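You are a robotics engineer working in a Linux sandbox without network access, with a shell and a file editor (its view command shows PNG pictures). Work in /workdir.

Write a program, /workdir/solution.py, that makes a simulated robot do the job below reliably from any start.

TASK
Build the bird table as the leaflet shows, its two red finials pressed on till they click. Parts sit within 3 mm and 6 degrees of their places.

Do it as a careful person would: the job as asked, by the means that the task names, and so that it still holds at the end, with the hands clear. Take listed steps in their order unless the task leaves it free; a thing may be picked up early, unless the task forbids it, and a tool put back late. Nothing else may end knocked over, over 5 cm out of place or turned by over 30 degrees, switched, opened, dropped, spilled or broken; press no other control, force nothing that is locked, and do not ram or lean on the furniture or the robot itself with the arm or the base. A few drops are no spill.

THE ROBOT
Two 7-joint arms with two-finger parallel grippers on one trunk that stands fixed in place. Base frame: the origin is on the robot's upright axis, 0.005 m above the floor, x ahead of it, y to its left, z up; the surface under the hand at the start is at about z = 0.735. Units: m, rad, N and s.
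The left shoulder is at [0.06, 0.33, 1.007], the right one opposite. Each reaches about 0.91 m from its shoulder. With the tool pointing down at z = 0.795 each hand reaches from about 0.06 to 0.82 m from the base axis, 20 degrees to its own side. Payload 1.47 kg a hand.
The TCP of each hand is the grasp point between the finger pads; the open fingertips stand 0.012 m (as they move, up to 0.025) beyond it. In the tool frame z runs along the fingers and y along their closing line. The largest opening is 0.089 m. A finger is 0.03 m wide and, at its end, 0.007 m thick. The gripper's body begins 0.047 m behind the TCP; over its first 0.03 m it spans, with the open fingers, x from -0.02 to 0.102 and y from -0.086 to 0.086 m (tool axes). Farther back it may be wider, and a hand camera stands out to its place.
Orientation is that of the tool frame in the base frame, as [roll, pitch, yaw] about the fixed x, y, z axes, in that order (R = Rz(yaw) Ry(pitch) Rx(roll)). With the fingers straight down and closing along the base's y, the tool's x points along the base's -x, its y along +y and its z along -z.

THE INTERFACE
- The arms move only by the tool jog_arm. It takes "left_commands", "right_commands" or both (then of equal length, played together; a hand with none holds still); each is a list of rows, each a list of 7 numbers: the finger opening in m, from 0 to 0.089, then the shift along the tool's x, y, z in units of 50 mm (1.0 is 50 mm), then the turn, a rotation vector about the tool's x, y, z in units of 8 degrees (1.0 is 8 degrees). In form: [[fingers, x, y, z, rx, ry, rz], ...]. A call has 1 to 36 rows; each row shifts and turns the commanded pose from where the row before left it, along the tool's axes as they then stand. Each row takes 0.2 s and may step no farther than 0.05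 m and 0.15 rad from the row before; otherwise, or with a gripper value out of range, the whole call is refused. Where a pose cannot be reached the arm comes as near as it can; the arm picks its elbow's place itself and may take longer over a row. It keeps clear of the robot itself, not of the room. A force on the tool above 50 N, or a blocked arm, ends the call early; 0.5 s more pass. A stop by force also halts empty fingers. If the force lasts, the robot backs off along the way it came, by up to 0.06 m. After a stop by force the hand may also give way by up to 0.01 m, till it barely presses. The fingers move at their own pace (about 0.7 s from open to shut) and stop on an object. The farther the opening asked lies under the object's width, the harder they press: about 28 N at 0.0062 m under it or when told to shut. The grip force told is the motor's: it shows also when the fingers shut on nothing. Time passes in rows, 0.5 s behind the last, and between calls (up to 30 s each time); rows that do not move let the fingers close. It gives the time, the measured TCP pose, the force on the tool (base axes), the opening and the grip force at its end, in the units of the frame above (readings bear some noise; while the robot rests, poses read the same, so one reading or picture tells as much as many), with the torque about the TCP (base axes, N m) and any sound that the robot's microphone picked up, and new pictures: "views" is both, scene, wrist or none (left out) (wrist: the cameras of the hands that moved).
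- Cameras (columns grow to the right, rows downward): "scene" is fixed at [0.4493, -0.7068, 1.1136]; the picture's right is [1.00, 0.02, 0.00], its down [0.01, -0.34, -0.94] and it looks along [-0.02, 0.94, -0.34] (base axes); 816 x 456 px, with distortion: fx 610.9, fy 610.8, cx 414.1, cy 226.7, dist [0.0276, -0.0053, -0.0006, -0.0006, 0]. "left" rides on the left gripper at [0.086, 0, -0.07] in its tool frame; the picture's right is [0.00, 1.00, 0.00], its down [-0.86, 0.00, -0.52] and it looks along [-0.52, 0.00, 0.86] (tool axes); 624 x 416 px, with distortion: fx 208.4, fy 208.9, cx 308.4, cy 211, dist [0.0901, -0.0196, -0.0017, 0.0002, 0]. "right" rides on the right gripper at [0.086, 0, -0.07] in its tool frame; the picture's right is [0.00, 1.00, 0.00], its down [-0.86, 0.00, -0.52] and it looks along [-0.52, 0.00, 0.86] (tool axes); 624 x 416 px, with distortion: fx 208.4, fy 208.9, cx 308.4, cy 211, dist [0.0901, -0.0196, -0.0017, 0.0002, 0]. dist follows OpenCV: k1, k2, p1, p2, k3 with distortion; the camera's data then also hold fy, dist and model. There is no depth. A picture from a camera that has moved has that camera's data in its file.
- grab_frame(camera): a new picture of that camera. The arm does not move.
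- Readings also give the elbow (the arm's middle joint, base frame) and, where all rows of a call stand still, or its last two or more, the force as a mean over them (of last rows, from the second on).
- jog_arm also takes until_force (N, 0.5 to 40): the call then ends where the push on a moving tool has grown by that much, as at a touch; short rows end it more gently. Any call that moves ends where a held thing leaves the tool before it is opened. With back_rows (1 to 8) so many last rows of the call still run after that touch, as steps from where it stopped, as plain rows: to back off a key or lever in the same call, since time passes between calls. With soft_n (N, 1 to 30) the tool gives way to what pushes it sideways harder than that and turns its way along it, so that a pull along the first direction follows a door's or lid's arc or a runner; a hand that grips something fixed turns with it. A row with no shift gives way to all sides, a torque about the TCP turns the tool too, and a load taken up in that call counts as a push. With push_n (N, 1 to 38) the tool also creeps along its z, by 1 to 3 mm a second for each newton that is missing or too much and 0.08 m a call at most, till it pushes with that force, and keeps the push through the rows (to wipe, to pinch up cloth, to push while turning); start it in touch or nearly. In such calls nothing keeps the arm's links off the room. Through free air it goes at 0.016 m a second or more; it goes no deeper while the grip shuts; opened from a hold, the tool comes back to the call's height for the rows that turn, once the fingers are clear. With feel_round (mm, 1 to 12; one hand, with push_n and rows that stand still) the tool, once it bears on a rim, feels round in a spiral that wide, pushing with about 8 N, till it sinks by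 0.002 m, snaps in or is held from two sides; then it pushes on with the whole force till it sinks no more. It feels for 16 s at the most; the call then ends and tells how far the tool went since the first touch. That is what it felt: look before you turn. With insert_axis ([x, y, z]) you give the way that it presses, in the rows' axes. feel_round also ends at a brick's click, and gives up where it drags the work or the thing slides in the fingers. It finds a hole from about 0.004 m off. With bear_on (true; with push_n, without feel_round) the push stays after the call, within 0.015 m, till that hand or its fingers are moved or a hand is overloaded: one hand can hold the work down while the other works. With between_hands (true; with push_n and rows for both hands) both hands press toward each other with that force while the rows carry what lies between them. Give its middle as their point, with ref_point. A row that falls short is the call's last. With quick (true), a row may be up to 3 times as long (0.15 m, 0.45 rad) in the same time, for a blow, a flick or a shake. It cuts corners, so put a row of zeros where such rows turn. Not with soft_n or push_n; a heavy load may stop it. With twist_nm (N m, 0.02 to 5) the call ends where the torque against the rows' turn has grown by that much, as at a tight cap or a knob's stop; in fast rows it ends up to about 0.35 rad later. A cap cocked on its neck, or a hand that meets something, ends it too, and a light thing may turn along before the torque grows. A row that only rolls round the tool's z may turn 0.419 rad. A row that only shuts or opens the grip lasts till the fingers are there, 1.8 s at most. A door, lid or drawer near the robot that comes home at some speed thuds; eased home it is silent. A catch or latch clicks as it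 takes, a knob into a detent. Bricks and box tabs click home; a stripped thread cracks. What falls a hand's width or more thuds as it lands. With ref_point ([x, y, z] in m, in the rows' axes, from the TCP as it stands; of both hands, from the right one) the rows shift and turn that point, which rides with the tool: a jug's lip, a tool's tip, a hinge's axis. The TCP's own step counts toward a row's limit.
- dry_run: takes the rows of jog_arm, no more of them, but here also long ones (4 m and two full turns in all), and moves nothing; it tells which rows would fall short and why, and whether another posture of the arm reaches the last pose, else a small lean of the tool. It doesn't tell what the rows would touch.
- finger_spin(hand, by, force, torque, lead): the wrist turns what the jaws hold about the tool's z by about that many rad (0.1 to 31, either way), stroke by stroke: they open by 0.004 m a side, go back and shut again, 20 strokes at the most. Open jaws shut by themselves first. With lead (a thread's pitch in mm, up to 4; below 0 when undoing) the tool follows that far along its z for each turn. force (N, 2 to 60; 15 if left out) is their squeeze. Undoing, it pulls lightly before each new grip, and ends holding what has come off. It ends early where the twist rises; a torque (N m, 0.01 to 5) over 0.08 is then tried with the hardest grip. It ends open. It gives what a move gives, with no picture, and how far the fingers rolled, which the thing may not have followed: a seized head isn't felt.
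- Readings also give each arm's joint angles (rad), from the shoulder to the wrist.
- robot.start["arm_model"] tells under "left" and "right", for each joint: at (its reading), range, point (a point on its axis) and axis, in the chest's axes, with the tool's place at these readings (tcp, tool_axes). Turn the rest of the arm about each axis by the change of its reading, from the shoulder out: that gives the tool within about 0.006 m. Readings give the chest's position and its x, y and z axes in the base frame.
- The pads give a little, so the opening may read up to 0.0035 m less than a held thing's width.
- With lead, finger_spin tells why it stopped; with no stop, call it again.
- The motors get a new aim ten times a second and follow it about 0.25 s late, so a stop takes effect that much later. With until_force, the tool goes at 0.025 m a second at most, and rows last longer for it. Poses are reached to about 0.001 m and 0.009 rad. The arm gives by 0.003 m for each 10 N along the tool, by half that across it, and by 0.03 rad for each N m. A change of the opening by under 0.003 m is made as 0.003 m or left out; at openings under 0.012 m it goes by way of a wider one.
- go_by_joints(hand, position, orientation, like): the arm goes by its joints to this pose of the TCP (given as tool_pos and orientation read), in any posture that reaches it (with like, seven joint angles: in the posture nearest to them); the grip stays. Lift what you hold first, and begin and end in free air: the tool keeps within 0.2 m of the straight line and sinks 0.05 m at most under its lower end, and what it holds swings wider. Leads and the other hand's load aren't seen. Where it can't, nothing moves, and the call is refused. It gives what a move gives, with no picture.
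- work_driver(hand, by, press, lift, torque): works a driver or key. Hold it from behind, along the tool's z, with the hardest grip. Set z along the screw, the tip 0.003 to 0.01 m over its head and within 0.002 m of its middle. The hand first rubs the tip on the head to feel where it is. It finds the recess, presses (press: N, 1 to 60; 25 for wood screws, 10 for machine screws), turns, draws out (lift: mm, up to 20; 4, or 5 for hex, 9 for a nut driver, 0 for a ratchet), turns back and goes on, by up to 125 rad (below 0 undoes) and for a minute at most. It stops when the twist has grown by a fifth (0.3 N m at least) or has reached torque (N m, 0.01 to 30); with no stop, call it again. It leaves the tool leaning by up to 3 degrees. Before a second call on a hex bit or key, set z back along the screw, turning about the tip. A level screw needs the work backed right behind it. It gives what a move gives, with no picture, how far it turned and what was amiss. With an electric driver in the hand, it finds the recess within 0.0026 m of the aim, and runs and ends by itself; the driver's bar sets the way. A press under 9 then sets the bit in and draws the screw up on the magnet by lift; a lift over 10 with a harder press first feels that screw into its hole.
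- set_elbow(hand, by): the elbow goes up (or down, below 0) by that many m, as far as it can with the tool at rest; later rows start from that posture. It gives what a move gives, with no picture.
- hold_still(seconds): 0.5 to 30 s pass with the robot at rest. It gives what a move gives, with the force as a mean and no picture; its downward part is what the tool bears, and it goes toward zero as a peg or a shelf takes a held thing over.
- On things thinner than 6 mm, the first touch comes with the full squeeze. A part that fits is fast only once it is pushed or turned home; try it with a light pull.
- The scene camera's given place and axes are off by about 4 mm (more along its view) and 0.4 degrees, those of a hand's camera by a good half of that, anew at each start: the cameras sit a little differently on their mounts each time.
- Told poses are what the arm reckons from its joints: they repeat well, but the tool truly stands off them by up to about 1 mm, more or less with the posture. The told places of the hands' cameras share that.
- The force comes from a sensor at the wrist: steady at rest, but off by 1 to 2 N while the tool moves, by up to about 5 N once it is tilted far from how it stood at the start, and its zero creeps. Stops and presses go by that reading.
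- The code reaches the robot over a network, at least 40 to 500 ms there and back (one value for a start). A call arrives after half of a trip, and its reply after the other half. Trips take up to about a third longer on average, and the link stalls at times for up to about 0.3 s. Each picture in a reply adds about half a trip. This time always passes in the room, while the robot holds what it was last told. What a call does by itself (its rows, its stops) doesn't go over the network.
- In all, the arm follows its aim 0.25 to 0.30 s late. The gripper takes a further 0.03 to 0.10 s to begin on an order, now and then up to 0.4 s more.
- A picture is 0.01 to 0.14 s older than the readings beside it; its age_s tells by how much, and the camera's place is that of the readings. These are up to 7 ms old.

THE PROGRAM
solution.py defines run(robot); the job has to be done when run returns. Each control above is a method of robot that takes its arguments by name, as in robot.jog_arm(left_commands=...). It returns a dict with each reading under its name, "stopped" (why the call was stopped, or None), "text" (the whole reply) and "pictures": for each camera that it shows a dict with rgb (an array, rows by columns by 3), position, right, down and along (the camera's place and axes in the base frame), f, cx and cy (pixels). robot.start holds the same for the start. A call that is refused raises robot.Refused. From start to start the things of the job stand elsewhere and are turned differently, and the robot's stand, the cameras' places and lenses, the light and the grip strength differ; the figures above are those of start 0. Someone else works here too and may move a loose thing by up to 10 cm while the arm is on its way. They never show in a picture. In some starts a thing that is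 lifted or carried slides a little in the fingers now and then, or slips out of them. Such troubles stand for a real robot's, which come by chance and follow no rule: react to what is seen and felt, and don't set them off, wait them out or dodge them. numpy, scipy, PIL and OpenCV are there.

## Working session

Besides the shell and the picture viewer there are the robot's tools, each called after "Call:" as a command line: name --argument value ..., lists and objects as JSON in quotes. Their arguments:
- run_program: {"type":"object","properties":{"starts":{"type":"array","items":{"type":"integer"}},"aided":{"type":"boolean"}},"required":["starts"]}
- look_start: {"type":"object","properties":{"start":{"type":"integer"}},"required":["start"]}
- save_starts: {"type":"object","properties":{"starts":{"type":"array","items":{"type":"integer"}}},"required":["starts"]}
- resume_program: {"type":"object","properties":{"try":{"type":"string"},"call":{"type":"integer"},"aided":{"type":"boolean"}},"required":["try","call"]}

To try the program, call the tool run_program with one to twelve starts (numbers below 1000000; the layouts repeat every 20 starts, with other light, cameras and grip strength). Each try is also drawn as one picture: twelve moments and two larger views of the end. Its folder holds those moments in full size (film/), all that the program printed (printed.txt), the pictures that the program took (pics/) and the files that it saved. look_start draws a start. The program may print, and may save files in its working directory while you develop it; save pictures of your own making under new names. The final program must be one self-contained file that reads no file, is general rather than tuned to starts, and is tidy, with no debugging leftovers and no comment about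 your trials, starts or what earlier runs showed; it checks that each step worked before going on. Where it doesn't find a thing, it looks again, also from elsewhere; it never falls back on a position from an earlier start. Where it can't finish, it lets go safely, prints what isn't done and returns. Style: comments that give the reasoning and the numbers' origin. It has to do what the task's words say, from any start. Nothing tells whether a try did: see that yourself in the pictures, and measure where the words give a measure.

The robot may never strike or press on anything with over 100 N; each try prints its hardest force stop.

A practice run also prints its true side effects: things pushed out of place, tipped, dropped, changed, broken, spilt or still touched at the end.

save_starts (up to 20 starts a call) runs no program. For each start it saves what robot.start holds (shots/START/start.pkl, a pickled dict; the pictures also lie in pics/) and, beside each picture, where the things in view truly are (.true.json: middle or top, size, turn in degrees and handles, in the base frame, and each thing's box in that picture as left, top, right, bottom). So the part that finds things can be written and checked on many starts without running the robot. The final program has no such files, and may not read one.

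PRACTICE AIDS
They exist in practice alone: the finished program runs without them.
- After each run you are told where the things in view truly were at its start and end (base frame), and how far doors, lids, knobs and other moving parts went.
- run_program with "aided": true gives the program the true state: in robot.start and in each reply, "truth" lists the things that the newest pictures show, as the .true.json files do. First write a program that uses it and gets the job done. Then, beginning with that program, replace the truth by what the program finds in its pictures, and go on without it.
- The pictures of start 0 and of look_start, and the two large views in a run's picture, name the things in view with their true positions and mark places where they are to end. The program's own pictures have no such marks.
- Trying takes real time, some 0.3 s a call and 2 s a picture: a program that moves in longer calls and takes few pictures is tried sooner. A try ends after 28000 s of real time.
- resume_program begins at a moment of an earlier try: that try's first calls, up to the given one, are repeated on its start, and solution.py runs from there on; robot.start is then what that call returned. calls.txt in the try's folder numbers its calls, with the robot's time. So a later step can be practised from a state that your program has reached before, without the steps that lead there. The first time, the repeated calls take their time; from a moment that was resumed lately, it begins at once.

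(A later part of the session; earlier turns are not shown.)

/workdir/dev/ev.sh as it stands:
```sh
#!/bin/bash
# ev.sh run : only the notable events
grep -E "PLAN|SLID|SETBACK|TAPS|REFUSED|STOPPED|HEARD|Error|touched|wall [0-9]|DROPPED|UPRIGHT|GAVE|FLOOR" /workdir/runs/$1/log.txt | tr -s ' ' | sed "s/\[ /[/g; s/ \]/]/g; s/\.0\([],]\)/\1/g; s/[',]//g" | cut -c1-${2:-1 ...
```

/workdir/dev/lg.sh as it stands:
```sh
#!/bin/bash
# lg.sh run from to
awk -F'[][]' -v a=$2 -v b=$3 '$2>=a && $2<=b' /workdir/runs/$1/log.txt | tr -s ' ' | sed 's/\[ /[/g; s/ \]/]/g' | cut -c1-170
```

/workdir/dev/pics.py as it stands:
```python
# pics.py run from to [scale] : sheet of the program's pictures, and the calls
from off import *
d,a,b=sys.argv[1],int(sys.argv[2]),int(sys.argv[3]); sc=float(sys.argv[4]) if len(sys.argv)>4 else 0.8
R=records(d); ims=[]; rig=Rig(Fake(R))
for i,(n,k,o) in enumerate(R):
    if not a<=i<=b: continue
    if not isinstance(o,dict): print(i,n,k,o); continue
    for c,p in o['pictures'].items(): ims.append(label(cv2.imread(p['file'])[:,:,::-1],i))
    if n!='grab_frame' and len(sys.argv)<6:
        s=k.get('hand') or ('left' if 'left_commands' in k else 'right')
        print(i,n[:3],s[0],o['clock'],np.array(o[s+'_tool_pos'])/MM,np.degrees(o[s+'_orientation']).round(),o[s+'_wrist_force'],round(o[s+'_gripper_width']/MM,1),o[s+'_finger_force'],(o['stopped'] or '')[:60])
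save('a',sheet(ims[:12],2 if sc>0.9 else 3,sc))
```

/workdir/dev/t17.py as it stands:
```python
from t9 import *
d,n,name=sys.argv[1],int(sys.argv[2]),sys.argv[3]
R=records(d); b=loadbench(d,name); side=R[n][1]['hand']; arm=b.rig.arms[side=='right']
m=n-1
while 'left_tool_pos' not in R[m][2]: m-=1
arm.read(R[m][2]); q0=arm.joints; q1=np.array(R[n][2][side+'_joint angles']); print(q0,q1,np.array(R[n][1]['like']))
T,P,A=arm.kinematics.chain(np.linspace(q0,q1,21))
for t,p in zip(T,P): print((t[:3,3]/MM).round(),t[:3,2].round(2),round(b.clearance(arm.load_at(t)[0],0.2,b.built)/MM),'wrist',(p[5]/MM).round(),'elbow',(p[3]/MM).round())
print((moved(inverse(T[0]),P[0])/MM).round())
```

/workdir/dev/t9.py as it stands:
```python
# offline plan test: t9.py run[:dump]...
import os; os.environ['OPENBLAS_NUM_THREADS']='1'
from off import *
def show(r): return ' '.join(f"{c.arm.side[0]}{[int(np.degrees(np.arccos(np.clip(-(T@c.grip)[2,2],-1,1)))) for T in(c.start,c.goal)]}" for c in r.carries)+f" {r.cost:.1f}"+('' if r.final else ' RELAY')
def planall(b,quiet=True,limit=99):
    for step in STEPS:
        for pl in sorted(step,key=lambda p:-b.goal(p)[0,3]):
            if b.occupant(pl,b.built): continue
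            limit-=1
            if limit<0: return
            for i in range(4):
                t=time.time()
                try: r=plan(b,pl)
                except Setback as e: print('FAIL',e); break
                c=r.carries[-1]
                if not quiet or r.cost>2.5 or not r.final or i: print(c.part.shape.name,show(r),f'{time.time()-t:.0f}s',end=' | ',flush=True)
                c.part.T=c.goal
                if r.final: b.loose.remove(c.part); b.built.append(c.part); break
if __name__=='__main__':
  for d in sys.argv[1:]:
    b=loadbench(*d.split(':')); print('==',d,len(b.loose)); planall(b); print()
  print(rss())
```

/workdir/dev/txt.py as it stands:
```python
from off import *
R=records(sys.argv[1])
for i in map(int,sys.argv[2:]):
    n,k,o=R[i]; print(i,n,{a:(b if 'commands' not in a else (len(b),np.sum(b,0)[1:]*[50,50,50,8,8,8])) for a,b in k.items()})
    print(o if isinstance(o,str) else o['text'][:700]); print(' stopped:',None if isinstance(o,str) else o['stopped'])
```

Call:
run_program --starts '[75,77,78,79,80,81,82,83,84,85,86,87]'

```text
start 75: the program ran to its end; ended at 1030 s after 589 calls; force stops 0; side effects: none; picture: runs/018_start75/film.png
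truly, at the start (base frame, m): bird table floor middle [0.51, 0.325, 0.751], turned -171.0 degrees; long rim slat middle [0.34, 0.071, 0.768], turned -76.0 degrees; short rim slat middle [0.374, -0.062, 0.768], turned -76.0 degrees; long rim slat middle [0.382, 0.082, 0.768], turned -76.0 degrees; short rim slat middle [0.428, -0.022, 0.768], turned 179.0 degrees; blue seed dish middle [0.491, -0.073, 0.767], turned -76.0 degrees; apple peg middle [0.565, -0.07, 0.79], turned -76.0 degrees; turned post middle [0.312, 0.47, 0.819], turned -73.0 degrees; turned post middle [0.379, 0.49, 0.819], turned -73.0 degrees; turned post middle [0.446, 0.51, 0.819], turned -73.0 degrees; turned post middle [0.513, 0.53, 0.819], turned -73.0 degrees; wall plate beam middle [0.529, 0.086, 0.761], turned -76.0 degrees; bird table gable middle [0.428, 0.083, 0.775], turned 14.0 degrees; green roof panel middle [0.274, 0.625, 0.763], turned -73.0 degrees; wall plate beam middle [0.578, 0.098, 0.761], turned -76.0 degrees; bird table gable middle [0.476, 0.095, 0.775], turned 14.0 degrees
truly, at the end (base frame, m): bird table floor middle [0.511, 0.326, 0.751], turned -171.0 degrees; long rim slat middle [0.501, 0.389, 0.767], turned 9.0 degrees; short rim slat middle [0.599, 0.34, 0.767], turned -81.0 degrees; long rim slat middle [0.521, 0.263, 0.767], turned 9.0 degrees; short rim slat middle [0.423, 0.312, 0.767], turned 99.0 degrees; blue seed dish middle [0.541, 0.331, 0.768], turned -31.0 degrees; apple peg middle [0.474, 0.32, 0.783], turned -46.0 degrees; turned post middle [0.423, 0.367, 0.811], turned 42.0 degrees; turned post middle [0.581, 0.393, 0.811], turned 51.0 degrees; turned post middle [0.599, 0.284, 0.811], turned -111.0 degrees; turned post middle [0.441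, 0.259, 0.811], turned -76.0 degrees; wall plate beam middle [0.503, 0.38, 0.858], turned 9.0 degrees; bird table gable middle [0.433, 0.313, 0.888], turned -171.0 degrees; green roof panel middle [0.521, 0.272, 0.896], turned 9.0 degrees; wall plate beam middle [0.52, 0.271, 0.858], turned 9.0 degrees; bird table gable middle [0.591, 0.339, 0.888], turned 9.0 degrees
Looking again: a finial has been moved.
The bird table is built, and both finials have clicked.

start 77: the program ran to its end; ended at 817 s after 410 calls; force stops 0; side effects: none; picture: runs/018_start77/film.png
truly, at the start (base frame, m): bird table floor middle [0.621, 0.077, 0.744], turned 166.0 degrees; long rim slat middle [0.473, -0.116, 0.761], turned -94.0 degrees; short rim slat middle [0.464, -0.253, 0.761], turned -94.0 degrees; long rim slat middle [0.516, -0.119, 0.761], turned -94.0 degrees; short rim slat middle [0.578, -0.239, 0.761], turned -169.0 degrees; blue seed dish middle [0.572, -0.3, 0.759], turned -94.0 degrees; apple peg middle [0.643, -0.32, 0.783], turned -94.0 degrees; turned post middle [0.499, 0.25, 0.812], turned -89.0 degrees; turned post middle [0.569, 0.252, 0.812], turned -89.0 degrees; turned post middle [0.639, 0.254, 0.812], turned -89.0 degrees; turned post middle [0.709, 0.256, 0.812], turned -89.0 degrees; wall plate beam middle [0.657, -0.16, 0.754], turned -94.0 degrees; bird table gable middle [0.56, -0.132, 0.768], turned -4.0 degrees; green roof panel middle [0.503, 0.411, 0.756], turned -89.0 degrees; wall plate beam middle [0.707, -0.163, 0.754], turned -94.0 degrees; bird table gable middle [0.61, -0.135, 0.768], turned -4.0 degrees
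truly, at the end (base frame, m): bird table floor middle [0.622, 0.077, 0.744], turned 166.0 degrees; long rim slat middle [0.638, 0.139, 0.76], turned -14.0 degrees; short rim slat middle [0.709, 0.055, 0.76], turned -104.0 degrees; long rim slat middle [0.607, 0.015, 0.76], turned -14.0 degrees; short rim slat middle [0.536, 0.099, 0.76], turned -104.0 degrees; blue seed dish middle [0.651, 0.07, 0.76], turned -99.0 degrees; apple peg middle [0.585, 0.087, 0.776], turned 71.0 degrees; turned post middle [0.686, 0.004, 0.804], turned -89.0 degrees; turned post middle [0.558, 0.15, 0.804], turned -105.0 degrees; turned post middle [0.713, 0.111, 0.804], turned 9.0 degrees; turned post middle [0.531, 0.044, 0.804], turned -117.0 degrees; wall plate beam middle [0.636, 0.131, 0.851], turned 166.0 degrees; bird table gable middle [0.7, 0.058, 0.881], turned -14.0 degrees; green roof panel middle [0.503, 0.411, 0.756], turned -89.0 degrees; wall plate beam middle [0.609, 0.024, 0.851], turned -14.0 degrees; bird table gable middle [0.516, -0.166, 0.76], turned -94.0 degrees
Looking again: the right arm fell short.
Looking again: the right arm fell short.
Looking again: the right arm fell short.
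Looking again: the gable slipped out of the fingers.
EXC ValueError('cannot reshape array of size 2 into shape (3)')

start 78: the program ran to its end; ended at 1109 s after 583 calls; force stops 0; side effects: none; picture: runs/018_start78/film.png
truly, at the start (base frame, m): bird table floor middle [0.516, 0.15, 0.753], turned 147.0 degrees; long rim slat middle [0.321, -0.099, 0.77], turned -89.0 degrees; short rim slat middle [0.324, -0.236, 0.77], turned -89.0 degrees; long rim slat middle [0.364, -0.098, 0.77], turned -89.0 degrees; short rim slat middle [0.367, -0.235, 0.77], turned -89.0 degrees; blue seed dish middle [0.436, -0.274, 0.769], turned -89.0 degrees; apple peg middle [0.509, -0.287, 0.792], turned -89.0 degrees; turned post middle [0.384, 0.357, 0.821], turned -95.0 degrees; turned post middle [0.454, 0.351, 0.821], turned -95.0 degrees; turned post middle [0.523, 0.345, 0.821], turned -95.0 degrees; turned post middle [0.593, 0.339, 0.821], turned -95.0 degrees; wall plate beam middle [0.509, -0.127, 0.763], turned -89.0 degrees; bird table gable middle [0.41, -0.107, 0.777], turned 1.0 degrees; green roof panel middle [0.406, 0.516, 0.765], turned -95.0 degrees; wall plate beam middle [0.559, -0.126, 0.763], turned -89.0 degrees; bird table gable middle [0.463, -0.071, 0.777], turned -179.0 degrees
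truly, at the end (base frame, m): bird table floor middle [0.517, 0.148, 0.753], turned 149.0 degrees; long rim slat middle [0.483, 0.094, 0.769], turned -31.0 degrees; short rim slat middle [0.441, 0.194, 0.769], turned -121.0 degrees; long rim slat middle [0.55, 0.203, 0.769], turned -31.0 degrees; short rim slat middle [0.593, 0.102, 0.769], turned -121.0 degrees; blue seed dish middle [0.543, 0.132, 0.77], turned -126.0 degrees; apple peg middle [0.484, 0.168, 0.785], turned 80.0 degrees; turned post middle [0.42, 0.143, 0.813], turned 13.0 degrees; turned post middle [0.614, 0.153, 0.813], turned -105.0 degrees; turned post middle [0.556, 0.059, 0.813], turned -130.0 degrees; turned post middle [0.477, 0.237, 0.813], turned -107.0 degrees; wall plate beam middle [0.546, 0.195, 0.86], turned -31.0 degrees; bird table gable middle [0.585, 0.106, 0.89], turned -31.0 degrees; green roof panel middle [0.546, 0.194, 0.898], turned 149.0 degrees; wall plate beam middle [0.488, 0.101, 0.86], turned -31.0 degrees; bird table gable middle [0.449, 0.189, 0.89], turned -31.0 degrees
Looking again: the short slat slipped out of the fingers.
The bird table is built, and both finials have clicked.

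start 79: the program ran to its end; ended at 1085 s after 635 calls; force stops 0; side effects: none; picture: runs/018_start79/film.png
truly, at the start (base frame, m): bird table floor middle [0.643, 0.196, 0.739], turned 115.0 degrees; long rim slat middle [0.453, -0.07, 0.756], turned -77.0 degrees; short rim slat middle [0.484, -0.204, 0.756], turned -77.0 degrees; long rim slat middle [0.495, -0.061, 0.756], turned -77.0 degrees; short rim slat middle [0.526, -0.194, 0.756], turned -77.0 degrees; blue seed dish middle [0.596, -0.226, 0.755], turned -72.0 degrees; apple peg middle [0.674, -0.216, 0.778], turned -77.0 degrees; turned post middle [0.386, 0.317, 0.807], turned -77.0 degrees; turned post middle [0.454, 0.332, 0.807], turned -77.0 degrees; turned post middle [0.523, 0.348, 0.807], turned -77.0 degrees; turned post middle [0.591, 0.364, 0.807], turned -77.0 degrees; wall plate beam middle [0.642, -0.059, 0.749], turned -77.0 degrees; bird table gable middle [0.523, -0.028, 0.763], turned 17.0 degrees; green roof panel middle [0.358, 0.474, 0.751], turned -77.0 degrees; wall plate beam middle [0.691, -0.048, 0.749], turned -77.0 degrees; bird table gable middle [0.589, -0.049, 0.763], turned 13.0 degrees
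truly, at the end (base frame, m): bird table floor middle [0.643, 0.195, 0.739], turned 115.0 degrees; long rim slat middle [0.701, 0.222, 0.755], turned 115.0 degrees; short rim slat middle [0.68, 0.115, 0.755], turned -155.0 degrees; long rim slat middle [0.585, 0.169, 0.755], turned -65.0 degrees; short rim slat middle [0.605, 0.276, 0.755], turned 25.0 degrees; blue seed dish middle [0.655, 0.169, 0.756], turned 100.0 degrees; apple peg middle [0.627, 0.23, 0.771], turned 0.0 degrees; turned post middle [0.559, 0.245, 0.799], turned 54.0 degrees; turned post middle [0.726, 0.146, 0.799], turned 6.0 degrees; turned post middle [0.627, 0.1, 0.799], turned -28.0 degrees; turned post middle [0.659, 0.291, 0.799], turned 161.0 degrees; wall plate beam middle [0.693, 0.219, 0.846], turned 115.0 degrees; bird table gable middle [0.61, 0.268, 0.876], turned 115.0 degrees; green roof panel middle [0.693, 0.218, 0.884], turned 115.0 degrees; wall plate beam middle [0.593, 0.172, 0.846], turned -65.0 degrees; bird table gable middle [0.677, 0.123, 0.876], turned -65.0 degrees
The bird table is built, and both finials have clicked.

start 80: the program ran to its end; ended at 983 s after 589 calls; force stops 0; side effects: none; picture: runs/018_start80/film.png
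truly, at the start (base frame, m): bird table floor middle [0.481, 0.227, 0.744], turned -39.0 degrees; long rim slat middle [0.353, -0.03, 0.761], turned -81.0 degrees; short rim slat middle [0.375, -0.166, 0.761], turned -81.0 degrees; long rim slat middle [0.396, -0.024, 0.761], turned -81.0 degrees; short rim slat middle [0.446, -0.126, 0.761], turned -169.0 degrees; blue seed dish middle [0.502, -0.183, 0.76], turned 20.0 degrees; apple peg middle [0.564, -0.192, 0.783], turned -81.0 degrees; turned post middle [0.34, 0.386, 0.812], turned -73.0 degrees; turned post middle [0.407, 0.406, 0.812], turned -73.0 degrees; turned post middle [0.474, 0.426, 0.812], turned -73.0 degrees; turned post middle [0.541, 0.447, 0.812], turned -73.0 degrees; wall plate beam middle [0.543, -0.033, 0.754], turned -81.0 degrees; bird table gable middle [0.442, -0.026, 0.768], turned 9.0 degrees; green roof panel middle [0.302, 0.541, 0.756], turned -73.0 degrees; wall plate beam middle [0.592, -0.025, 0.754], turned -81.0 degrees; bird table gable middle [0.491, -0.019, 0.768], turned 9.0 degrees
truly, at the end (base frame, m): bird table floor middle [0.483, 0.226, 0.744], turned -38.0 degrees; long rim slat middle [0.444, 0.175, 0.76], turned -37.0 degrees; short rim slat middle [0.413, 0.28, 0.76], turned 52.0 degrees; long rim slat middle [0.522, 0.276, 0.76], turned -38.0 degrees; short rim slat middle [0.553, 0.171, 0.76], turned -127.0 degrees; blue seed dish middle [0.459, 0.244, 0.761], turned 48.0 degrees; apple peg middle [0.513, 0.203, 0.776], turned -167.0 degrees; turned post middle [0.386, 0.231, 0.804], turned -91.0 degrees; turned post middle [0.513, 0.133, 0.804], turned -103.0 degrees; turned post middle [0.453, 0.318, 0.804], turned -95.0 degrees; turned post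 middle [0.58, 0.22, 0.804], turned -94.0 degrees; wall plate beam middle [0.45, 0.183, 0.851], turned -38.0 degrees; bird table gable middle [0.42, 0.275, 0.881], turned 142.0 degrees; green roof panel middle [0.45, 0.182, 0.889], turned -38.0 degrees; wall plate beam middle [0.517, 0.27, 0.851], turned -38.0 degrees; bird table gable middle [0.547, 0.177, 0.881], turned -38.0 degrees
Looking again: the ridge cap slipped out of the fingers.
Looking again: the ridge cap slipped out of the fingers.
The bird table is built, and both finials have clicked.

start 81: the program ran to its end; ended at 794 s after 389 calls; force stops 0; side effects: none; picture: runs/018_start81/film.png
truly, at the start (base frame, m): bird table floor middle [0.489, 0.17, 0.757], turned 120.0 degrees; long rim slat middle [0.398, -0.089, 0.774], turned -77.0 degrees; short rim slat middle [0.43, -0.222, 0.774], turned -77.0 degrees; long rim slat middle [0.44, -0.079, 0.774], turned -77.0 degrees; short rim slat middle [0.472, -0.212, 0.774], turned -77.0 degrees; blue seed dish middle [0.547, -0.235, 0.772], turned -77.0 degrees; apple peg middle [0.621, -0.233, 0.796], turned -77.0 degrees; turned post middle [0.351, 0.3, 0.825], turned -75.0 degrees; turned post middle [0.419, 0.318, 0.825], turned -75.0 degrees; turned post middle [0.486, 0.336, 0.825], turned -75.0 degrees; turned post middle [0.554, 0.355, 0.825], turned -75.0 degrees; wall plate beam middle [0.588, -0.077, 0.767], turned -77.0 degrees; bird table gable middle [0.486, -0.078, 0.781], turned 13.0 degrees; green roof panel middle [0.289, 0.527, 0.769], turned -83.0 degrees; wall plate beam middle [0.646, -0.078, 0.767], turned 98.0 degrees; bird table gable middle [0.535, -0.067, 0.781], turned 13.0 degrees
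truly, at the end (base frame, m): bird table floor middle [0.486, 0.169, 0.757], turned 121.0 degrees; long rim slat middle [0.541, 0.202, 0.773], turned 121.0 degrees; short rim slat middle [0.532, 0.092, 0.773], turned -149.0 degrees; long rim slat middle [0.432, 0.136, 0.773], turned -59.0 degrees; short rim slat middle [0.441, 0.245, 0.773], turned 31.0 degrees; blue seed dish middle [0.502, 0.144, 0.773], turned 126.0 degrees; apple peg middle [0.323, 0.115, 0.756], turned 54.0 degrees; turned post middle [0.398, 0.209, 0.817], turned -131.0 degrees; turned post middle [0.656, 0.197, 0.758], turned -37.0 degrees; turned post middle [0.569, 0.313, 0.758], turned -61.0 degrees; turned post middle [0.48, 0.072, 0.817], turned -71.0 degrees; wall plate beam middle [0.391, 0.119, 0.756], turned -60.0 degrees; bird table gable middle [0.486, -0.078, 0.781], turned 13.0 degrees; green roof panel middle [0.289, 0.527, 0.769], turned -83.0 degrees; wall plate beam middle [0.646, -0.078, 0.767], turned 98.0 degrees; bird table gable middle [0.535, -0.067, 0.781], turned 13.0 degrees
Looking again: the wall plate finds nothing to sit on.
Looking again: no way was found to bring a apple peg to its place.
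Looking again: no way was found to bring a apple peg to its place.
Looking again: no way was found to bring a apple peg to its place.
Looking again: no way was found to bring a apple peg to its place.
Looking again: no way was found to bring a apple peg to its place.
Looking again: no way was found to bring a apple peg to its place.
Looking again: no way was found to bring a apple peg to its place.
Looking again: no way was found to bring a apple peg to its place.
Looking again: no way was found to bring a apple peg to its place.
Stopped, as the apple peg could not be brought into its place. Not done: 1 x apple peg, 2 x post, 2 x wall plate, 2 x gable, 1 x ridge beam, 2 x roof panel, 1 x ridge cap, 2 x finial

start 82: the program ran to its end; ended at 982 s after 584 calls; force stops 0; side effects: none; picture: runs/018_start82/film.png
truly, at the start (base frame, m): bird table floor middle [0.54, 0.213, 0.741], turned -84.0 degrees; long rim slat middle [0.366, 0.003, 0.758], turned -89.0 degrees; short rim slat middle [0.367, -0.134, 0.758], turned -89.0 degrees; long rim slat middle [0.409, 0.004, 0.758], turned -89.0 degrees; short rim slat middle [0.41, -0.133, 0.758], turned -89.0 degrees; blue seed dish middle [0.479, -0.173, 0.756], turned -89.0 degrees; apple peg middle [0.551, -0.187, 0.779], turned -89.0 degrees; turned post middle [0.41, 0.376, 0.809], turned -91.0 degrees; turned post middle [0.48, 0.375, 0.809], turned -91.0 degrees; turned post middle [0.55, 0.375, 0.809], turned -91.0 degrees; turned post middle [0.62, 0.374, 0.809], turned -91.0 degrees; wall plate beam middle [0.553, -0.027, 0.751], turned -89.0 degrees; bird table gable middle [0.454, -0.006, 0.765], turned 1.0 degrees; green roof panel middle [0.42, 0.536, 0.753], turned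 -91.0 degrees; wall plate beam middle [0.603, -0.026, 0.751], turned -89.0 degrees; bird table gable middle [0.504, -0.005, 0.765], turned 1.0 degrees
truly, at the end (base frame, m): bird table floor middle [0.543, 0.213, 0.741], turned -83.0 degrees; long rim slat middle [0.479, 0.205, 0.757], turned -83.0 degrees; short rim slat middle [0.554, 0.124, 0.757], turned 7.0 degrees; long rim slat middle [0.607, 0.221, 0.757], turned 97.0 degrees; short rim slat middle [0.532, 0.301, 0.757], turned 7.0 degrees; blue seed dish middle [0.539, 0.242, 0.757], turned 26.0 degrees; apple peg middle [0.548, 0.175, 0.772], turned 147.0 degrees; turned post middle [0.588, 0.299, 0.801], turned -7.0 degrees; turned post middle [0.608, 0.14, 0.801], turned -15.0 degrees; turned post middle [0.479, 0.285, 0.801], turned -123.0 degrees; turned post middle [0.499, 0.126, 0.801], turned -40.0 degrees; wall plate beam middle [0.598, 0.219, 0.848], turned 97.0 degrees; green roof panel middle [0.598, 0.22, 0.885], turned 97.0 degrees; wall plate beam middle [0.489, 0.205, 0.848], turned -83.0 degrees; bird table gable middle [0.533, 0.292, 0.877], turned 97.0 degrees; green roof panel middle [0.489, 0.206, 0.885], turned -83.0 degrees
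The bird table is built, and both finials have clicked.

start 83: the program ran to its end; ended at 978 s after 578 calls; force stops 0; side effects: none; picture: runs/018_start83/film.png
truly, at the start (base frame, m): bird table floor middle [0.549, 0.126, 0.739], turned -171.0 degrees; long rim slat middle [0.332, -0.085, 0.756], turned -95.0 degrees; short rim slat middle [0.32, -0.221, 0.756], turned -95.0 degrees; long rim slat middle [0.375, -0.089, 0.756], turned -95.0 degrees; short rim slat middle [0.363, -0.225, 0.756], turned -95.0 degrees; blue seed dish middle [0.427, -0.271, 0.755], turned -95.0 degrees; apple peg middle [0.497, -0.293, 0.778], turned -95.0 degrees; turned post middle [0.401, 0.327, 0.807], turned -91.0 degrees; turned post middle [0.471, 0.326, 0.807], turned -91.0 degrees; turned post middle [0.541, 0.325, 0.807], turned -91.0 degrees; turned post middle [0.611, 0.324, 0.807], turned -91.0 degrees; wall plate beam middle [0.516, -0.134, 0.749], turned -95.0 degrees; bird table gable middle [0.416, -0.051, 0.763], turned -178.0 degrees; green roof panel middle [0.411, 0.487, 0.751], turned -91.0 degrees; wall plate beam middle [0.565, -0.138, 0.749], turned -95.0 degrees; bird table gable middle [0.469, -0.107, 0.763], turned -5.0 degrees
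truly, at the end (base frame, m): bird table floor middle [0.55, 0.125, 0.739], turned -170.0 degrees; long rim slat middle [0.539, 0.188, 0.755], turned 10.0 degrees; short rim slat middle [0.462, 0.11, 0.755], turned 100.0 degrees; long rim slat middle [0.56, 0.062, 0.755], turned 10.0 degrees; short rim slat middle [0.637, 0.14, 0.755], turned -80.0 degrees; blue seed dish middle [0.579, 0.13, 0.756], turned 103.0 degrees; apple peg middle [0.512, 0.119, 0.771], turned -48.0 degrees; turned post middle [0.48, 0.057, 0.799], turned -121.0 degrees; turned post middle [0.638, 0.084, 0.799], turned 22.0 degrees; turned post middle [0.462, 0.166, 0.799], turned -152.0 degrees; turned post middle [0.619, 0.193, 0.799], turned -12.0 degrees; bird table gable middle [0.629, 0.138, 0.876], turned -170.0 degrees; green roof panel middle [0.541, 0.179, 0.884], turned -170.0 degrees; wall plate beam middle [0.54, 0.179, 0.846], turned 10.0 degrees; bird table gable middle [0.471, 0.111, 0.876], turned -170.0 degrees; green roof panel middle [0.56, 0.071, 0.884], turned 10.0 degrees
Looking again: a roof panel has been moved.
The bird table is built, and both finials have clicked.

start 84: the program ran to its end; ended at 3841 s after 1683 calls; force stops 0; side effects: none; picture: runs/018_start84/film.png
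truly, at the start (base frame, m): bird table floor middle [0.639, 0.059, 0.754], turned 143.0 degrees; long rim slat middle [0.424, -0.128, 0.771], turned -104.0 degrees; short rim slat middle [0.391, -0.261, 0.771], turned -104.0 degrees; long rim slat middle [0.466, -0.138, 0.771], turned -104.0 degrees; short rim slat middle [0.483, -0.26, 0.771], turned -38.0 degrees; blue seed dish middle [0.49, -0.326, 0.769], turned -104.0 degrees; apple peg middle [0.556, -0.358, 0.792], turned -104.0 degrees; turned post middle [0.557, 0.275, 0.822], turned -102.0 degrees; turned post middle [0.626, 0.261, 0.822], turned -102.0 degrees; turned post middle [0.694, 0.247, 0.822], turned -102.0 degrees; turned post middle [0.763, 0.234, 0.822], turned -102.0 degrees; wall plate beam middle [0.598, -0.203, 0.764], turned -104.0 degrees; bird table gable middle [0.509, -0.128, 0.777], turned 160.0 degrees; green roof panel middle [0.597, 0.431, 0.766], turned -102.0 degrees; wall plate beam middle [0.647, -0.215, 0.764], turned -104.0 degrees; bird table gable middle [0.556, -0.17, 0.777], turned -14.0 degrees
truly, at the end (base frame, m): bird table floor middle [0.641, 0.059, 0.754], turned 144.0 degrees; long rim slat middle [0.679, 0.11, 0.77], turned -36.0 degrees; short rim slat middle [0.57, 0.112, 0.77], turned 53.0 degrees; long rim slat middle [0.603, 0.007, 0.77], turned -37.0 degrees; short rim slat middle [0.713, 0.006, 0.77], turned -126.0 degrees; blue seed dish middle [0.666, 0.041, 0.77], turned -78.0 degrees; turned post middle [0.739, 0.057, 0.814], turned -3.0 degrees; turned post middle [0.671, -0.036, 0.814], turned 19.0 degrees; turned post middle [0.61, 0.151, 0.814], turned 71.0 degrees; turned post middle [0.544, 0.06, 0.814], turned -28.0 degrees; wall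 plate beam middle [0.674, 0.104, 0.861], turned -36.0 degrees; bird table gable middle [0.577, 0.099, 0.895], turned -39.0 degrees; green roof panel middle [0.675, 0.092, 0.908], turned 143.0 degrees; wall plate beam middle [0.607, 0.01, 0.861], turned -37.0 degrees; bird table gable middle [0.704, 0.002, 0.895], turned -40.0 degrees; green roof panel middle [0.606, 0.008, 0.899], turned -37.0 degrees
Looking again: a roof panel has been moved.
Looking again: the ridge cap slipped out of the fingers.
Looking again: the ridge cap slipped out of the fingers.
Looking again: the finial does not go in.
Looking again: the right arm fell short.
Looking again: the finial slipped out of the fingers.
Looking again: the finial does not go in.
Looking again: the finial does not go in.
Looking again: no way was found to bring a seed dish to its place.
EXC ValueError('cannot reshape array of size 2 into shape (3)')

start 85: the program ran to its end; ended at 1108 s after 544 calls; force stops 0; side effects: none; picture: runs/018_start85/film.png
truly, at the start (base frame, m): bird table floor middle [0.624, 0.32, 0.754], turned -9.0 degrees; long rim slat middle [0.459, 0.064, 0.771], turned -81.0 degrees; short rim slat middle [0.481, -0.071, 0.771], turned -81.0 degrees; long rim slat middle [0.501, 0.071, 0.771], turned -81.0 degrees; short rim slat middle [0.524, -0.064, 0.771], turned -81.0 degrees; blue seed dish middle [0.597, -0.074, 0.769], turned -139.0 degrees; apple peg middle [0.671, -0.095, 0.793], turned -81.0 degrees; turned post middle [0.439, 0.487, 0.822], turned -74.0 degrees; turned post middle [0.506, 0.507, 0.822], turned -74.0 degrees; turned post middle [0.573, 0.527, 0.822], turned -74.0 degrees; turned post middle [0.64, 0.547, 0.822], turned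 -74.0 degrees; wall plate beam middle [0.649, 0.063, 0.764], turned -81.0 degrees; bird table gable middle [0.547, 0.069, 0.778], turned 9.0 degrees; green roof panel middle [0.401, 0.643, 0.766], turned -74.0 degrees; wall plate beam middle [0.698, 0.071, 0.764], turned -81.0 degrees; bird table gable middle [0.578, 0.123, 0.778], turned 2.0 degrees
truly, at the end (base frame, m): bird table floor middle [0.626, 0.32, 0.754], turned -8.0 degrees; long rim slat middle [0.616, 0.256, 0.77], turned -8.0 degrees; short rim slat middle [0.538, 0.332, 0.77], turned 81.0 degrees; long rim slat middle [0.635, 0.383, 0.77], turned -8.0 degrees; short rim slat middle [0.714, 0.306, 0.77], turned -98.0 degrees; blue seed dish middle [0.596, 0.324, 0.77], turned 93.0 degrees; apple peg middle [0.663, 0.314, 0.786], turned -79.0 degrees; turned post middle [0.697, 0.253, 0.814], turned -66.0 degrees; turned post middle [0.539, 0.277, 0.814], turned -90.0 degrees; turned post middle [0.713, 0.362, 0.814], turned -174.0 degrees; turned post middle [0.555, 0.386, 0.814], turned 12.0 degrees; wall plate beam middle [0.634, 0.374, 0.861], turned -8.0 degrees; bird table gable middle [0.547, 0.331, 0.89], turned 172.0 degrees; green roof panel middle [0.634, 0.373, 0.898], turned 172.0 degrees; wall plate beam middle [0.618, 0.265, 0.861], turned -8.0 degrees; bird table gable middle [0.705, 0.308, 0.89], turned -8.0 degrees
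The bird table is built, and both finials have clicked.

start 86: the program ran to its end; ended at 1114 s after 567 calls; force stops 0; side effects: none; picture: runs/018_start86/film.png
truly, at the start (base frame, m): bird table floor middle [0.555, 0.181, 0.755], turned 21.0 degrees; long rim slat middle [0.342, -0.052, 0.772], turned -86.0 degrees; short rim slat middle [0.461, -0.154, 0.772], turned 23.0 degrees; long rim slat middle [0.385, -0.049, 0.772], turned -86.0 degrees; short rim slat middle [0.394, -0.185, 0.772], turned -86.0 degrees; blue seed dish middle [0.465, -0.22, 0.77], turned -86.0 degrees; apple peg middle [0.538, -0.23, 0.793], turned -86.0 degrees; turned post middle [0.334, 0.383, 0.823], turned -92.0 degrees; turned post middle [0.404, 0.381, 0.823], turned -92.0 degrees; turned post middle [0.474, 0.379, 0.823], turned -92.0 degrees; turned post middle [0.544, 0.377, 0.823], turned -92.0 degrees; wall plate beam middle [0.53, -0.07, 0.765], turned -86.0 degrees; bird table gable middle [0.43, -0.056, 0.778], turned 4.0 degrees; green roof panel middle [0.347, 0.543, 0.767], turned -92.0 degrees; wall plate beam middle [0.58, -0.067, 0.765], turned -86.0 degrees; bird table gable middle [0.48, -0.052, 0.778], turned 4.0 degrees
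truly, at the end (base frame, m): bird table floor middle [0.556, 0.179, 0.755], turned 22.0 degrees; long rim slat middle [0.533, 0.239, 0.771], turned 22.0 degrees; short rim slat middle [0.474, 0.146, 0.771], turned -69.0 degrees; turned post middle [0.462, 0.201, 0.814], turned 35.0 degrees; bird table gable middle [0.482, 0.15, 0.891], turned -159.0 degrees; green roof panel middle [0.537, 0.23, 0.899], turned -159.0 degrees; bird table gable middle [0.631, 0.208, 0.891], turned 21.0 degrees; green roof panel middle [0.576, 0.128, 0.899], turned 21.0 degrees; white ridge capping middle [0.557, 0.179, 0.927], turned -158.0 degrees; red finial middle [0.501, 0.157, 0.949], turned -123.0 degrees; red finial middle [0.613, 0.201, 0.949], turned -83.0 degrees; roofing board middle [0.458, 0.506, 0.759], turned -92.0 degrees
Looking again: the right arm has no clear way.
The bird table is built, and both finials have clicked.

start 87: the program ran to its end; ended at 1032 s after 565 calls; force stops 0; side effects: none; picture: runs/018_start87/film.png
truly, at the start (base frame, m): bird table floor middle [0.537, 0.089, 0.749], turned -165.0 degrees; long rim slat middle [0.382, -0.192, 0.766], turned -82.0 degrees; short rim slat middle [0.402, -0.328, 0.766], turned -82.0 degrees; long rim slat middle [0.425, -0.186, 0.766], turned -82.0 degrees; short rim slat middle [0.468, -0.329, 0.766], turned 98.0 degrees; blue seed dish middle [0.53, -0.373, 0.765], turned -55.0 degrees; apple peg middle [0.591, -0.356, 0.788], turned -82.0 degrees; turned post middle [0.384, 0.215, 0.817], turned -72.0 degrees; turned post middle [0.45, 0.237, 0.817], turned -72.0 degrees; turned post middle [0.517, 0.259, 0.817], turned -72.0 degrees; turned post middle [0.583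, 0.281, 0.817], turned -72.0 degrees; wall plate beam middle [0.572, -0.197, 0.759], turned -82.0 degrees; bird table gable middle [0.471, -0.189, 0.773], turned 8.0 degrees; green roof panel middle [0.338, 0.402, 0.761], turned -68.0 degrees; wall plate beam middle [0.621, -0.19, 0.759], turned -82.0 degrees; bird table gable middle [0.52, -0.182, 0.773], turned 8.0 degrees
truly, at the end (base frame, m): bird table floor middle [0.537, 0.086, 0.749], turned -164.0 degrees; long rim slat middle [0.555, 0.024, 0.765], turned 16.0 degrees; short rim slat middle [0.622, 0.111, 0.765], turned -74.0 degrees; long rim slat middle [0.519, 0.148, 0.765], turned -164.0 degrees; short rim slat middle [0.451, 0.062, 0.765], turned 106.0 degrees; blue seed dish middle [0.566, 0.094, 0.766], turned -124.0 degrees; apple peg middle [0.5, 0.076, 0.781], turned -102.0 degrees; turned post middle [0.599, 0.161, 0.809], turned -93.0 degrees; turned post middle [0.629, 0.055, 0.809], turned -23.0 degrees; turned post middle [0.445, 0.117, 0.809], turned 25.0 degrees; turned post middle [0.475, 0.011, 0.809], turned 28.0 degrees; wall plate beam middle [0.522, 0.139, 0.856], turned 16.0 degrees; bird table gable middle [0.614, 0.108, 0.886], turned 16.0 degrees; green roof panel middle [0.523, 0.138, 0.894], turned -164.0 degrees; wall plate beam middle [0.552, 0.033, 0.856], turned 16.0 degrees; bird table gable middle [0.461, 0.064, 0.886], turned -164.0 degrees
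The bird table is built, and both finials have clicked.
```

```bash
cd /workdir/dev; ./ev.sh 018_start77 | tail -22; tail -22 ../runs/018_start77/log.txt | cut -c1-150; echo; ./lg.sh 018_start81 225 330 | cut -c1-150
```

```text
[210] TAPS post 1 -0.1
[216] PLAN post True 0.9 (right [14 14] [3 0 93])
[236] TAPS post 1 1.0
[242] PLAN post True 0.4 (left [0 0] [-0 0 93])
[261] TAPS post 1 -0.4
[267] PLAN post True 0.4 (left [0 0] [-0 0 93])
[284] TAPS post 1 -0.1
[290] PLAN wall plate True 2.6 (right [15 15] [-4 0 32])
[297] touched [0.91 -0.12 -3.79 0.06 0.08 -0.07] room 4.0 error 0.1
[309] TAPS wall plate 1 0.0
[315] PLAN wall plate True 0.9 (right [1 0] [-0 0 30])
[336] TAPS wall plate 1 1.5
[342] PLAN gable True 1.7 (left [15 15] [3 0 35])
[362] TAPS gable 1 -0.6
[368] PLAN gable True 0.4 (right [0 0] [-0 0 35])
[385] SETBACK the right arm fell short
[387] SETBACK the right arm fell short
[391] SETBACK the right arm fell short
[392] STOPPED stopped in row 5 (right hand): the held thing left the tool; the commanded pose is now the measured one
[393] SETBACK the gable slipped out of the fingers
ValueError: cannot reshape array of size 2 into shape (3)
[410] wall 1529 in calls 1125 cpu 122
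    ~~~~~~~~~~~~~^^
  File "solution.py", line 2110, in build
    self.regroup(place, trouble.blame, 25 * DEG * np.sin(turns[id(place)] - 2))
    ~~~~~~~~~~~~^^^^^^^^^^^^^^^^^^^^^^^^^^^^^^^^^^^^^^^^^^^^^^^^^^^^^^^^^^^^^^^
  File "solution.py", line 2094, in regroup
    bench.hunt(place.shape, spot, skew + 40 * DEG)
    ~~~~~~~~~~^^^^^^^^^^^^^^^^^^^^^^^^^^^^^^^^^^^^
  File "solution.py", line 1435, in hunt
    self.review(spot, skew * effort, effort)
    ~~~~~~~~~~~^^^^^^^^^^^^^^^^^^^^^^^^^^^^^
  File "solution.py", line 1426, in review
    self.find_parts(views, patch_round(point, 0.22), effort)
                           ~~~~~~~~~~~^^^^^^^^^^^^^
  File "solution.py", line 956, in patch_round
    points = np.reshape(points, (-1, 3))
    return _wrapfunc(a, 'reshape', shape, order=order)
    return bound(*args, **kwds)
ValueError: cannot reshape array of size 2 into shape (3)

[410] wall 1529 in calls 1125 cpu 122

[228] floor [0.36 0.06 0.07 0.02 0.02 -0.02] 0.61 9.3
[228] built [[0.5, 0.8, 0.5, 0.8, 0.7, 0.6, 0.6, 0.6], [0.8, 0.5, 1.5, 1.3, 1.2, 1.9, 1.3, 0.9]]
[228] SITS post [0.48 0.3 0.17 0.23 0.3 0.39 0.4] 1.9 0.5 [-0.22 0.04 0.31]
[228] PLAN post True 0.4 ('left', [0, 0], [-0.0, 0.0, 93.0])
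[232] confirm 0.6 [0.35 0.48 0.01] rival 0.47 3
[235] confirm 0.71 [-0.13 -0.11 -0.26] rival 0.79 1
[236] gripped -0.4 [0.22 0.25 0.4 -0.01 -0.11 0.02] [-0.7 0.2 -0.1]
[241] in hand 0.48 [-0.05 0.4 -0. 0.14 -0. 0.] loose 0.48 [-0.46 0.38 0.7 0.2 1.61 -0.01] 
[241] floor [-0.2 -0.16 0.14 -0.02 -0. 0.13] 0.59 3.1
[243] in hand 0.49 [-0.09 -0.02 -0. 0.03 0.09 0.] loose 0.49 [-0.56 -0. 0.35 0.03 0.34 -0.] 
[243] floor [-0.26 0.07 0.17 -0.02 -0.01 0.07] 0.61 3.1
[243] mates 1 [-0. -0.14 0.03 0.02 0.02 -0.15]
[245] down 3.0 [0.49 0.29 13.] [-0.8 0.3 -0.2]
[246] down 6.0 [1.08 0.35 12.81] [-0.5 -0.1 -0.3]
[248] down 3.0 [0.35 0.07 12.] [-0.6 0.1 -0.4]
[249] down 6.0 [0.5 0.11 -0.7] [-0.8 0.1 -0.3]
[249] TAPS post 2 -0.7
[255] floor [-0.18 -0.03 -0.12 -0.01 0.03 -0.07] 0.56 11.8
[255] built [[0.4, 0.5, 0.7, 0.6, 0.7, 0.6, 0.7, 0.6, 0.5], [0.9, 1.4, 1.3, 1.1, 1.1, 1.8, 1.5, 1.8, 0.9]]
[255] SITS post [0.49 0.28 0.24 0.18 0.33 0.42 0.41] 1.9 0.5 [-0.26 0.11 -0.12]
[255] PLAN post True 0.8 ('left', [0, 0], [-0.0, 0.0, 93.0])
[260] confirm 0.7 [0.11 0.05 -0.01] rival 0.49 4
[263] confirm 0.69 [-0.13 -0.27 -0.05] rival 0.7 0
[264] gripped -0.4 [-0.1 0.56 -0.14 -0.01 0. -0.07] [-0.6 -0.2 -0.3]
[268] in hand 0.54 [-0.09 -0.13 0. 0.02 -0.01 0.] loose 0.56 [-0.82 -0.11 0.62 0.02 0.4 -0.01] 
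[268] floor [0.69 0.3 -0.01 -0. 0.01 -0.23] 0.59 4.4
[270] in hand 0.51 [-0.19 0.31 -0. 0.07 0.05 -0.] loose 0.52 [-1. 0.35 0.69 0.09 0.43 -0.03] 
[270] floor [-0.35 -0.2 -0.02 -0. -0. -0.05] 0.56 4.3
[270] mates 1 [0.25 -0.36 0.06 0. -0.01 0.02]
[272] down 3.0 [0.07 -0.23 11.97] [-0.5 0.3 0.1]
[273] down 6.0 [-0.21 -0.43 11.47] [-0.6 0.2 -0.3]
[275] down 3.0 [-1.36 -0.08 12.27] [-0.4 0.5 0.3]
[276] down 6.0 [-0.96 0.1 -0.43] [-0.8 0.1 0.5]
[276] TAPS post 2 -0.4
[282] floor [-4.64 -1.02 -0.06 0.01 -0. 1.43] 0.36 12.1
[282] built [[0.4, 0.7, 0.4, 0.7, 0.8, 0.0, 0.7, 0.1, 0.1, 0.6], [0.6, 0.5, 1.5, 1.2, 1.3, 1.9, 1.4, 0.9, 1.8, 0.9]]
[282] SITS post [0.54 0.28 0.18 0.28 0.3 0.44 0.44] 1.9 0.5 [0.29 -0.14 0.04]
[282] PLAN wall plate True 0.9 ('left', [0, 0], [-0.0, 0.0, 30.0])
[286] confirm 0.92 [-0.25 -0.18 0.05] rival 0.93 1
[289] confirm 0.93 [0.04 0.14 0.64] rival 0.76 2
[290] gripped -0.0 [-0.29 -0. -0.94 -0.06 0.5 0.11] [-0.5 0.3 -0.1]
[294] in hand 0.71 [0.56 -0.11 -0. -0.02 0.29 -0.01] loose 0.72 [0.6 -0.11 -0.12 -0.02 0.37 -0.02] 
[294] floor [-0.1 0.79 0.07 0. -0. 0.04] 0.5 5.5
[296] in hand 0.72 [-0. -0.12 0. -0.03 0.09 0.01] loose 0.72 [-0. -0.11 0. -0.04 0.09 0.] 
[296] floor [0.05 -0.16 0.06 -0. -0.01 -0.02] 0.5 5.5
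[296] mates 2 [0. 0. 0. 0. 0. 0.]
[299] SETBACK the wall plate finds nothing to sit on
[303] in hand 0.66 [-0.44 0.67 -0. 0. -0.44 0.07] loose 0.77 [-1.12 0.69 -0.11 0. -0.19 0.06] 
[305] put down [0.76 -0.79 0.38]
[316] floor [-0.25 -0.37 -0.2 0.01 -0.05 -0.05] 0.41 34.2
[316] review 0.07 3.9 apple peg [466.19 201.4 789.13] [-0.05 -0.04 120.96]
[316] review 0.05 3.7 post [574.04 128.47 817.59] [0.05 0.04 -59.04]
[316] review 0.1 3.9 post [491.74 265.68 817.7] [-0.05 -0.04 120.96]
[316] SITS apple peg [0.06 0. -0. 0.01 -0.03 0. 0.02] 3.9 4.0 [-0.99 -2. 2.72]
[316] SITS post [0.62 0.28 0.1 0.05 0.5 0.51 0.56] 1.8 0.5 [0.09 -0.05 0.39]
[316] SITS post [0.08 0.02 -0. -0.01 -0.01 -0.01 -0.01] 3.7 6.2 [1.93 3.29 -0.17]
[316] SITS post [0.13 0.06 0.03 0.08 0.03 0.06 0.07] 3.9 1.7 [-0.3 -0.22 -0.06]
[316] SITS post [0.63 0.32 0.14 0.31 0.53 0.5 0.54] 1.5 0.7 [0.28 0.02 0.28]
[316] found 1 0.56 post [569. 313.24 757.58] [89.32 83.57 118.94]
[316] found 1 0.42 post [657.06 197.04 755.77] [86.76 83.55 139.47]
[316] found 1 0.41 apple peg [655.66 383.51 753.29] [121.53 79.47 46.41]
[316] SETBACK no way was found to bring a apple peg to its place
[324] floor [0.16 0.08 0.19 -0.04 0.03 -0.09] 0.7 8.1
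[324] review 0.46 3.2 post [657.06 197.04 755.77] [86.76 83.55 139.47]
[324] SETBACK no way was found to bring a apple peg to its place
```

View /workdir/runs/018_start86/film.png

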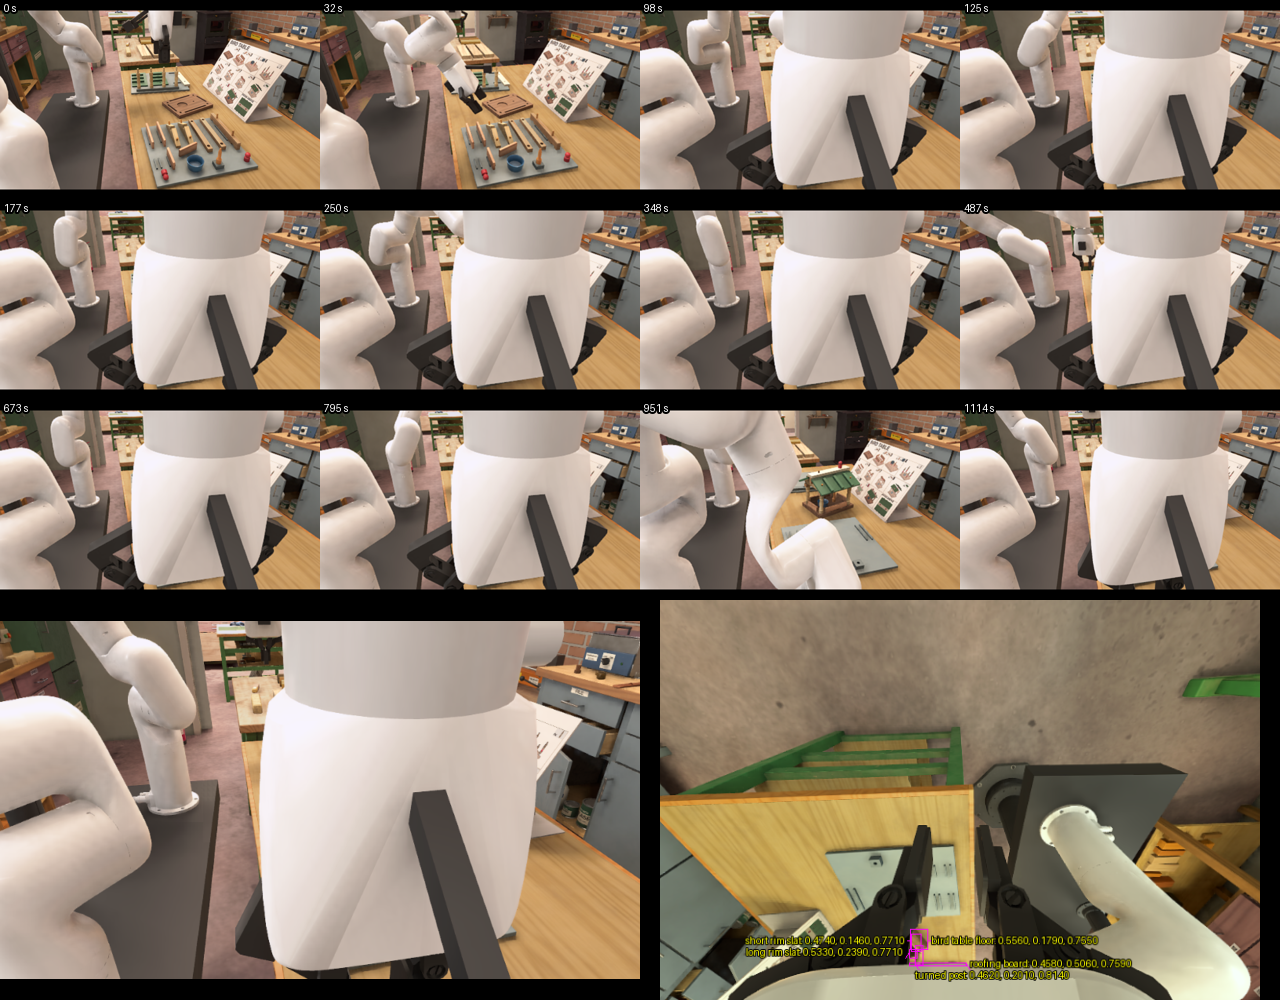

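```bash
cd /workdir/dev && python txt.py 018_start81 277 278 280 281 2>&1 | grep -v "^right_\|moment\|chest\|finger_f" | cut -c1-330; python t17.py 018_start81 281 bench9; python pics.py 018_start81 279 282 1
```

```text
277 jog_arm {'left_commands': (1, array([0., 0., 0., 0., 0., 0.]))}
clock: 530.6
left_tool_pos: [0.4045, 0.2106, 0.8598]
left_orientation: [3.14, 0.0, -0.91]
left_wrist_force: [-0.6, 0.1, -0.1]
left_mean force: [-0.58, 0.13, -0.07]
left_gripper_width: 0.0304
left_joint angles: [0.311, -0.182, 0.023, 2.573, 0.007, 0.75, -0.581]
left_elbow: [0.0589, 0.329, 1.3049]
 stopped: None
278 jog_arm {'left_commands': (5, array([  0.,  -0., -55.,   0.,   0.,   0.]))}
clock: 532.5
left_tool_pos: [0.4047, 0.2106, 0.9148]
left_orientation: [-3.141, 0.0, -0.91]
left_wrist_force: [-0.5, 0.1, -0.5]
left_gripper_width: 0.0304
left_joint angles: [0.309, -0.288, 0.023, 2.494, 0.009, 0.935, -0.583]
left_elbow: [0.0281, 0.3391, 1.3029]
left joints allow a turn about the tool's z of: [2.618, -4.538]
 stopped: None
280 go_by_joints {'hand': 'left', 'position': [0.38560035809975884, 0.19817027973153023, 0.9458410786977758], 'orientation': [-3.141592653589793, 0.17453292519943298, -2.4807963267948967], 'like': [0.4702586790376996, -0.4403156493144762, 0.0018227492752330315, 2.5520980474062247, -0.1924651742694424, 0.9636536407119579, -1.9036
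clock: 535.5
left_tool_pos: [0.386, 0.1982, 0.9461]
left_orientation: [-3.142, 0.171, -2.48]
left_wrist_force: [-0.9, 0.0, 0.2]
left_gripper_width: 0.0304
left_joint angles: [0.497, -0.438, -0.028, 2.548, -0.202, 0.967, -1.895]
left_elbow: [-0.0069, 0.3679, 1.295]
 stopped: None
281 jog_arm {'left_commands': (1, array([0., 0., 0., 0., 0., 0.]))}
clock: 536.9
left_tool_pos: [0.3858, 0.1977, 0.9461]
left_orientation: [3.141, 0.171, -2.482]
left_wrist_force: [-0.9, -0.1, 0.2]
left_mean force: [-0.86, -0.06, 0.21]
left_gripper_width: 0.0888
left_joint angles: [0.499, -0.438, -0.026, 2.548, -0.202, 0.967, -1.897]
left_elbow: [-0.0069, 0.3679, 1.295]
 stopped: None
280 go_ l 535.5 [386.  198.2 946.1] [-180.   10. -142.] [-0.9, 0.0, 0.2] 30.4 0.0 
281 jog l 536.9 [385.8 197.7 946.1] [ 180.   10. -142.] [-0.9, -0.1, 0.2] 88.8 0.1 Traceback (most recent call last):
  File "/workdir/dev/t17.py", line 3, in <module>
    R=records(d); b=loadbench(d,name); side=R[n][1]['hand']; arm=b.rig.arms[side=='right']
                                            ~~~~~~~^^^^^^^^
KeyError: 'hand'
```

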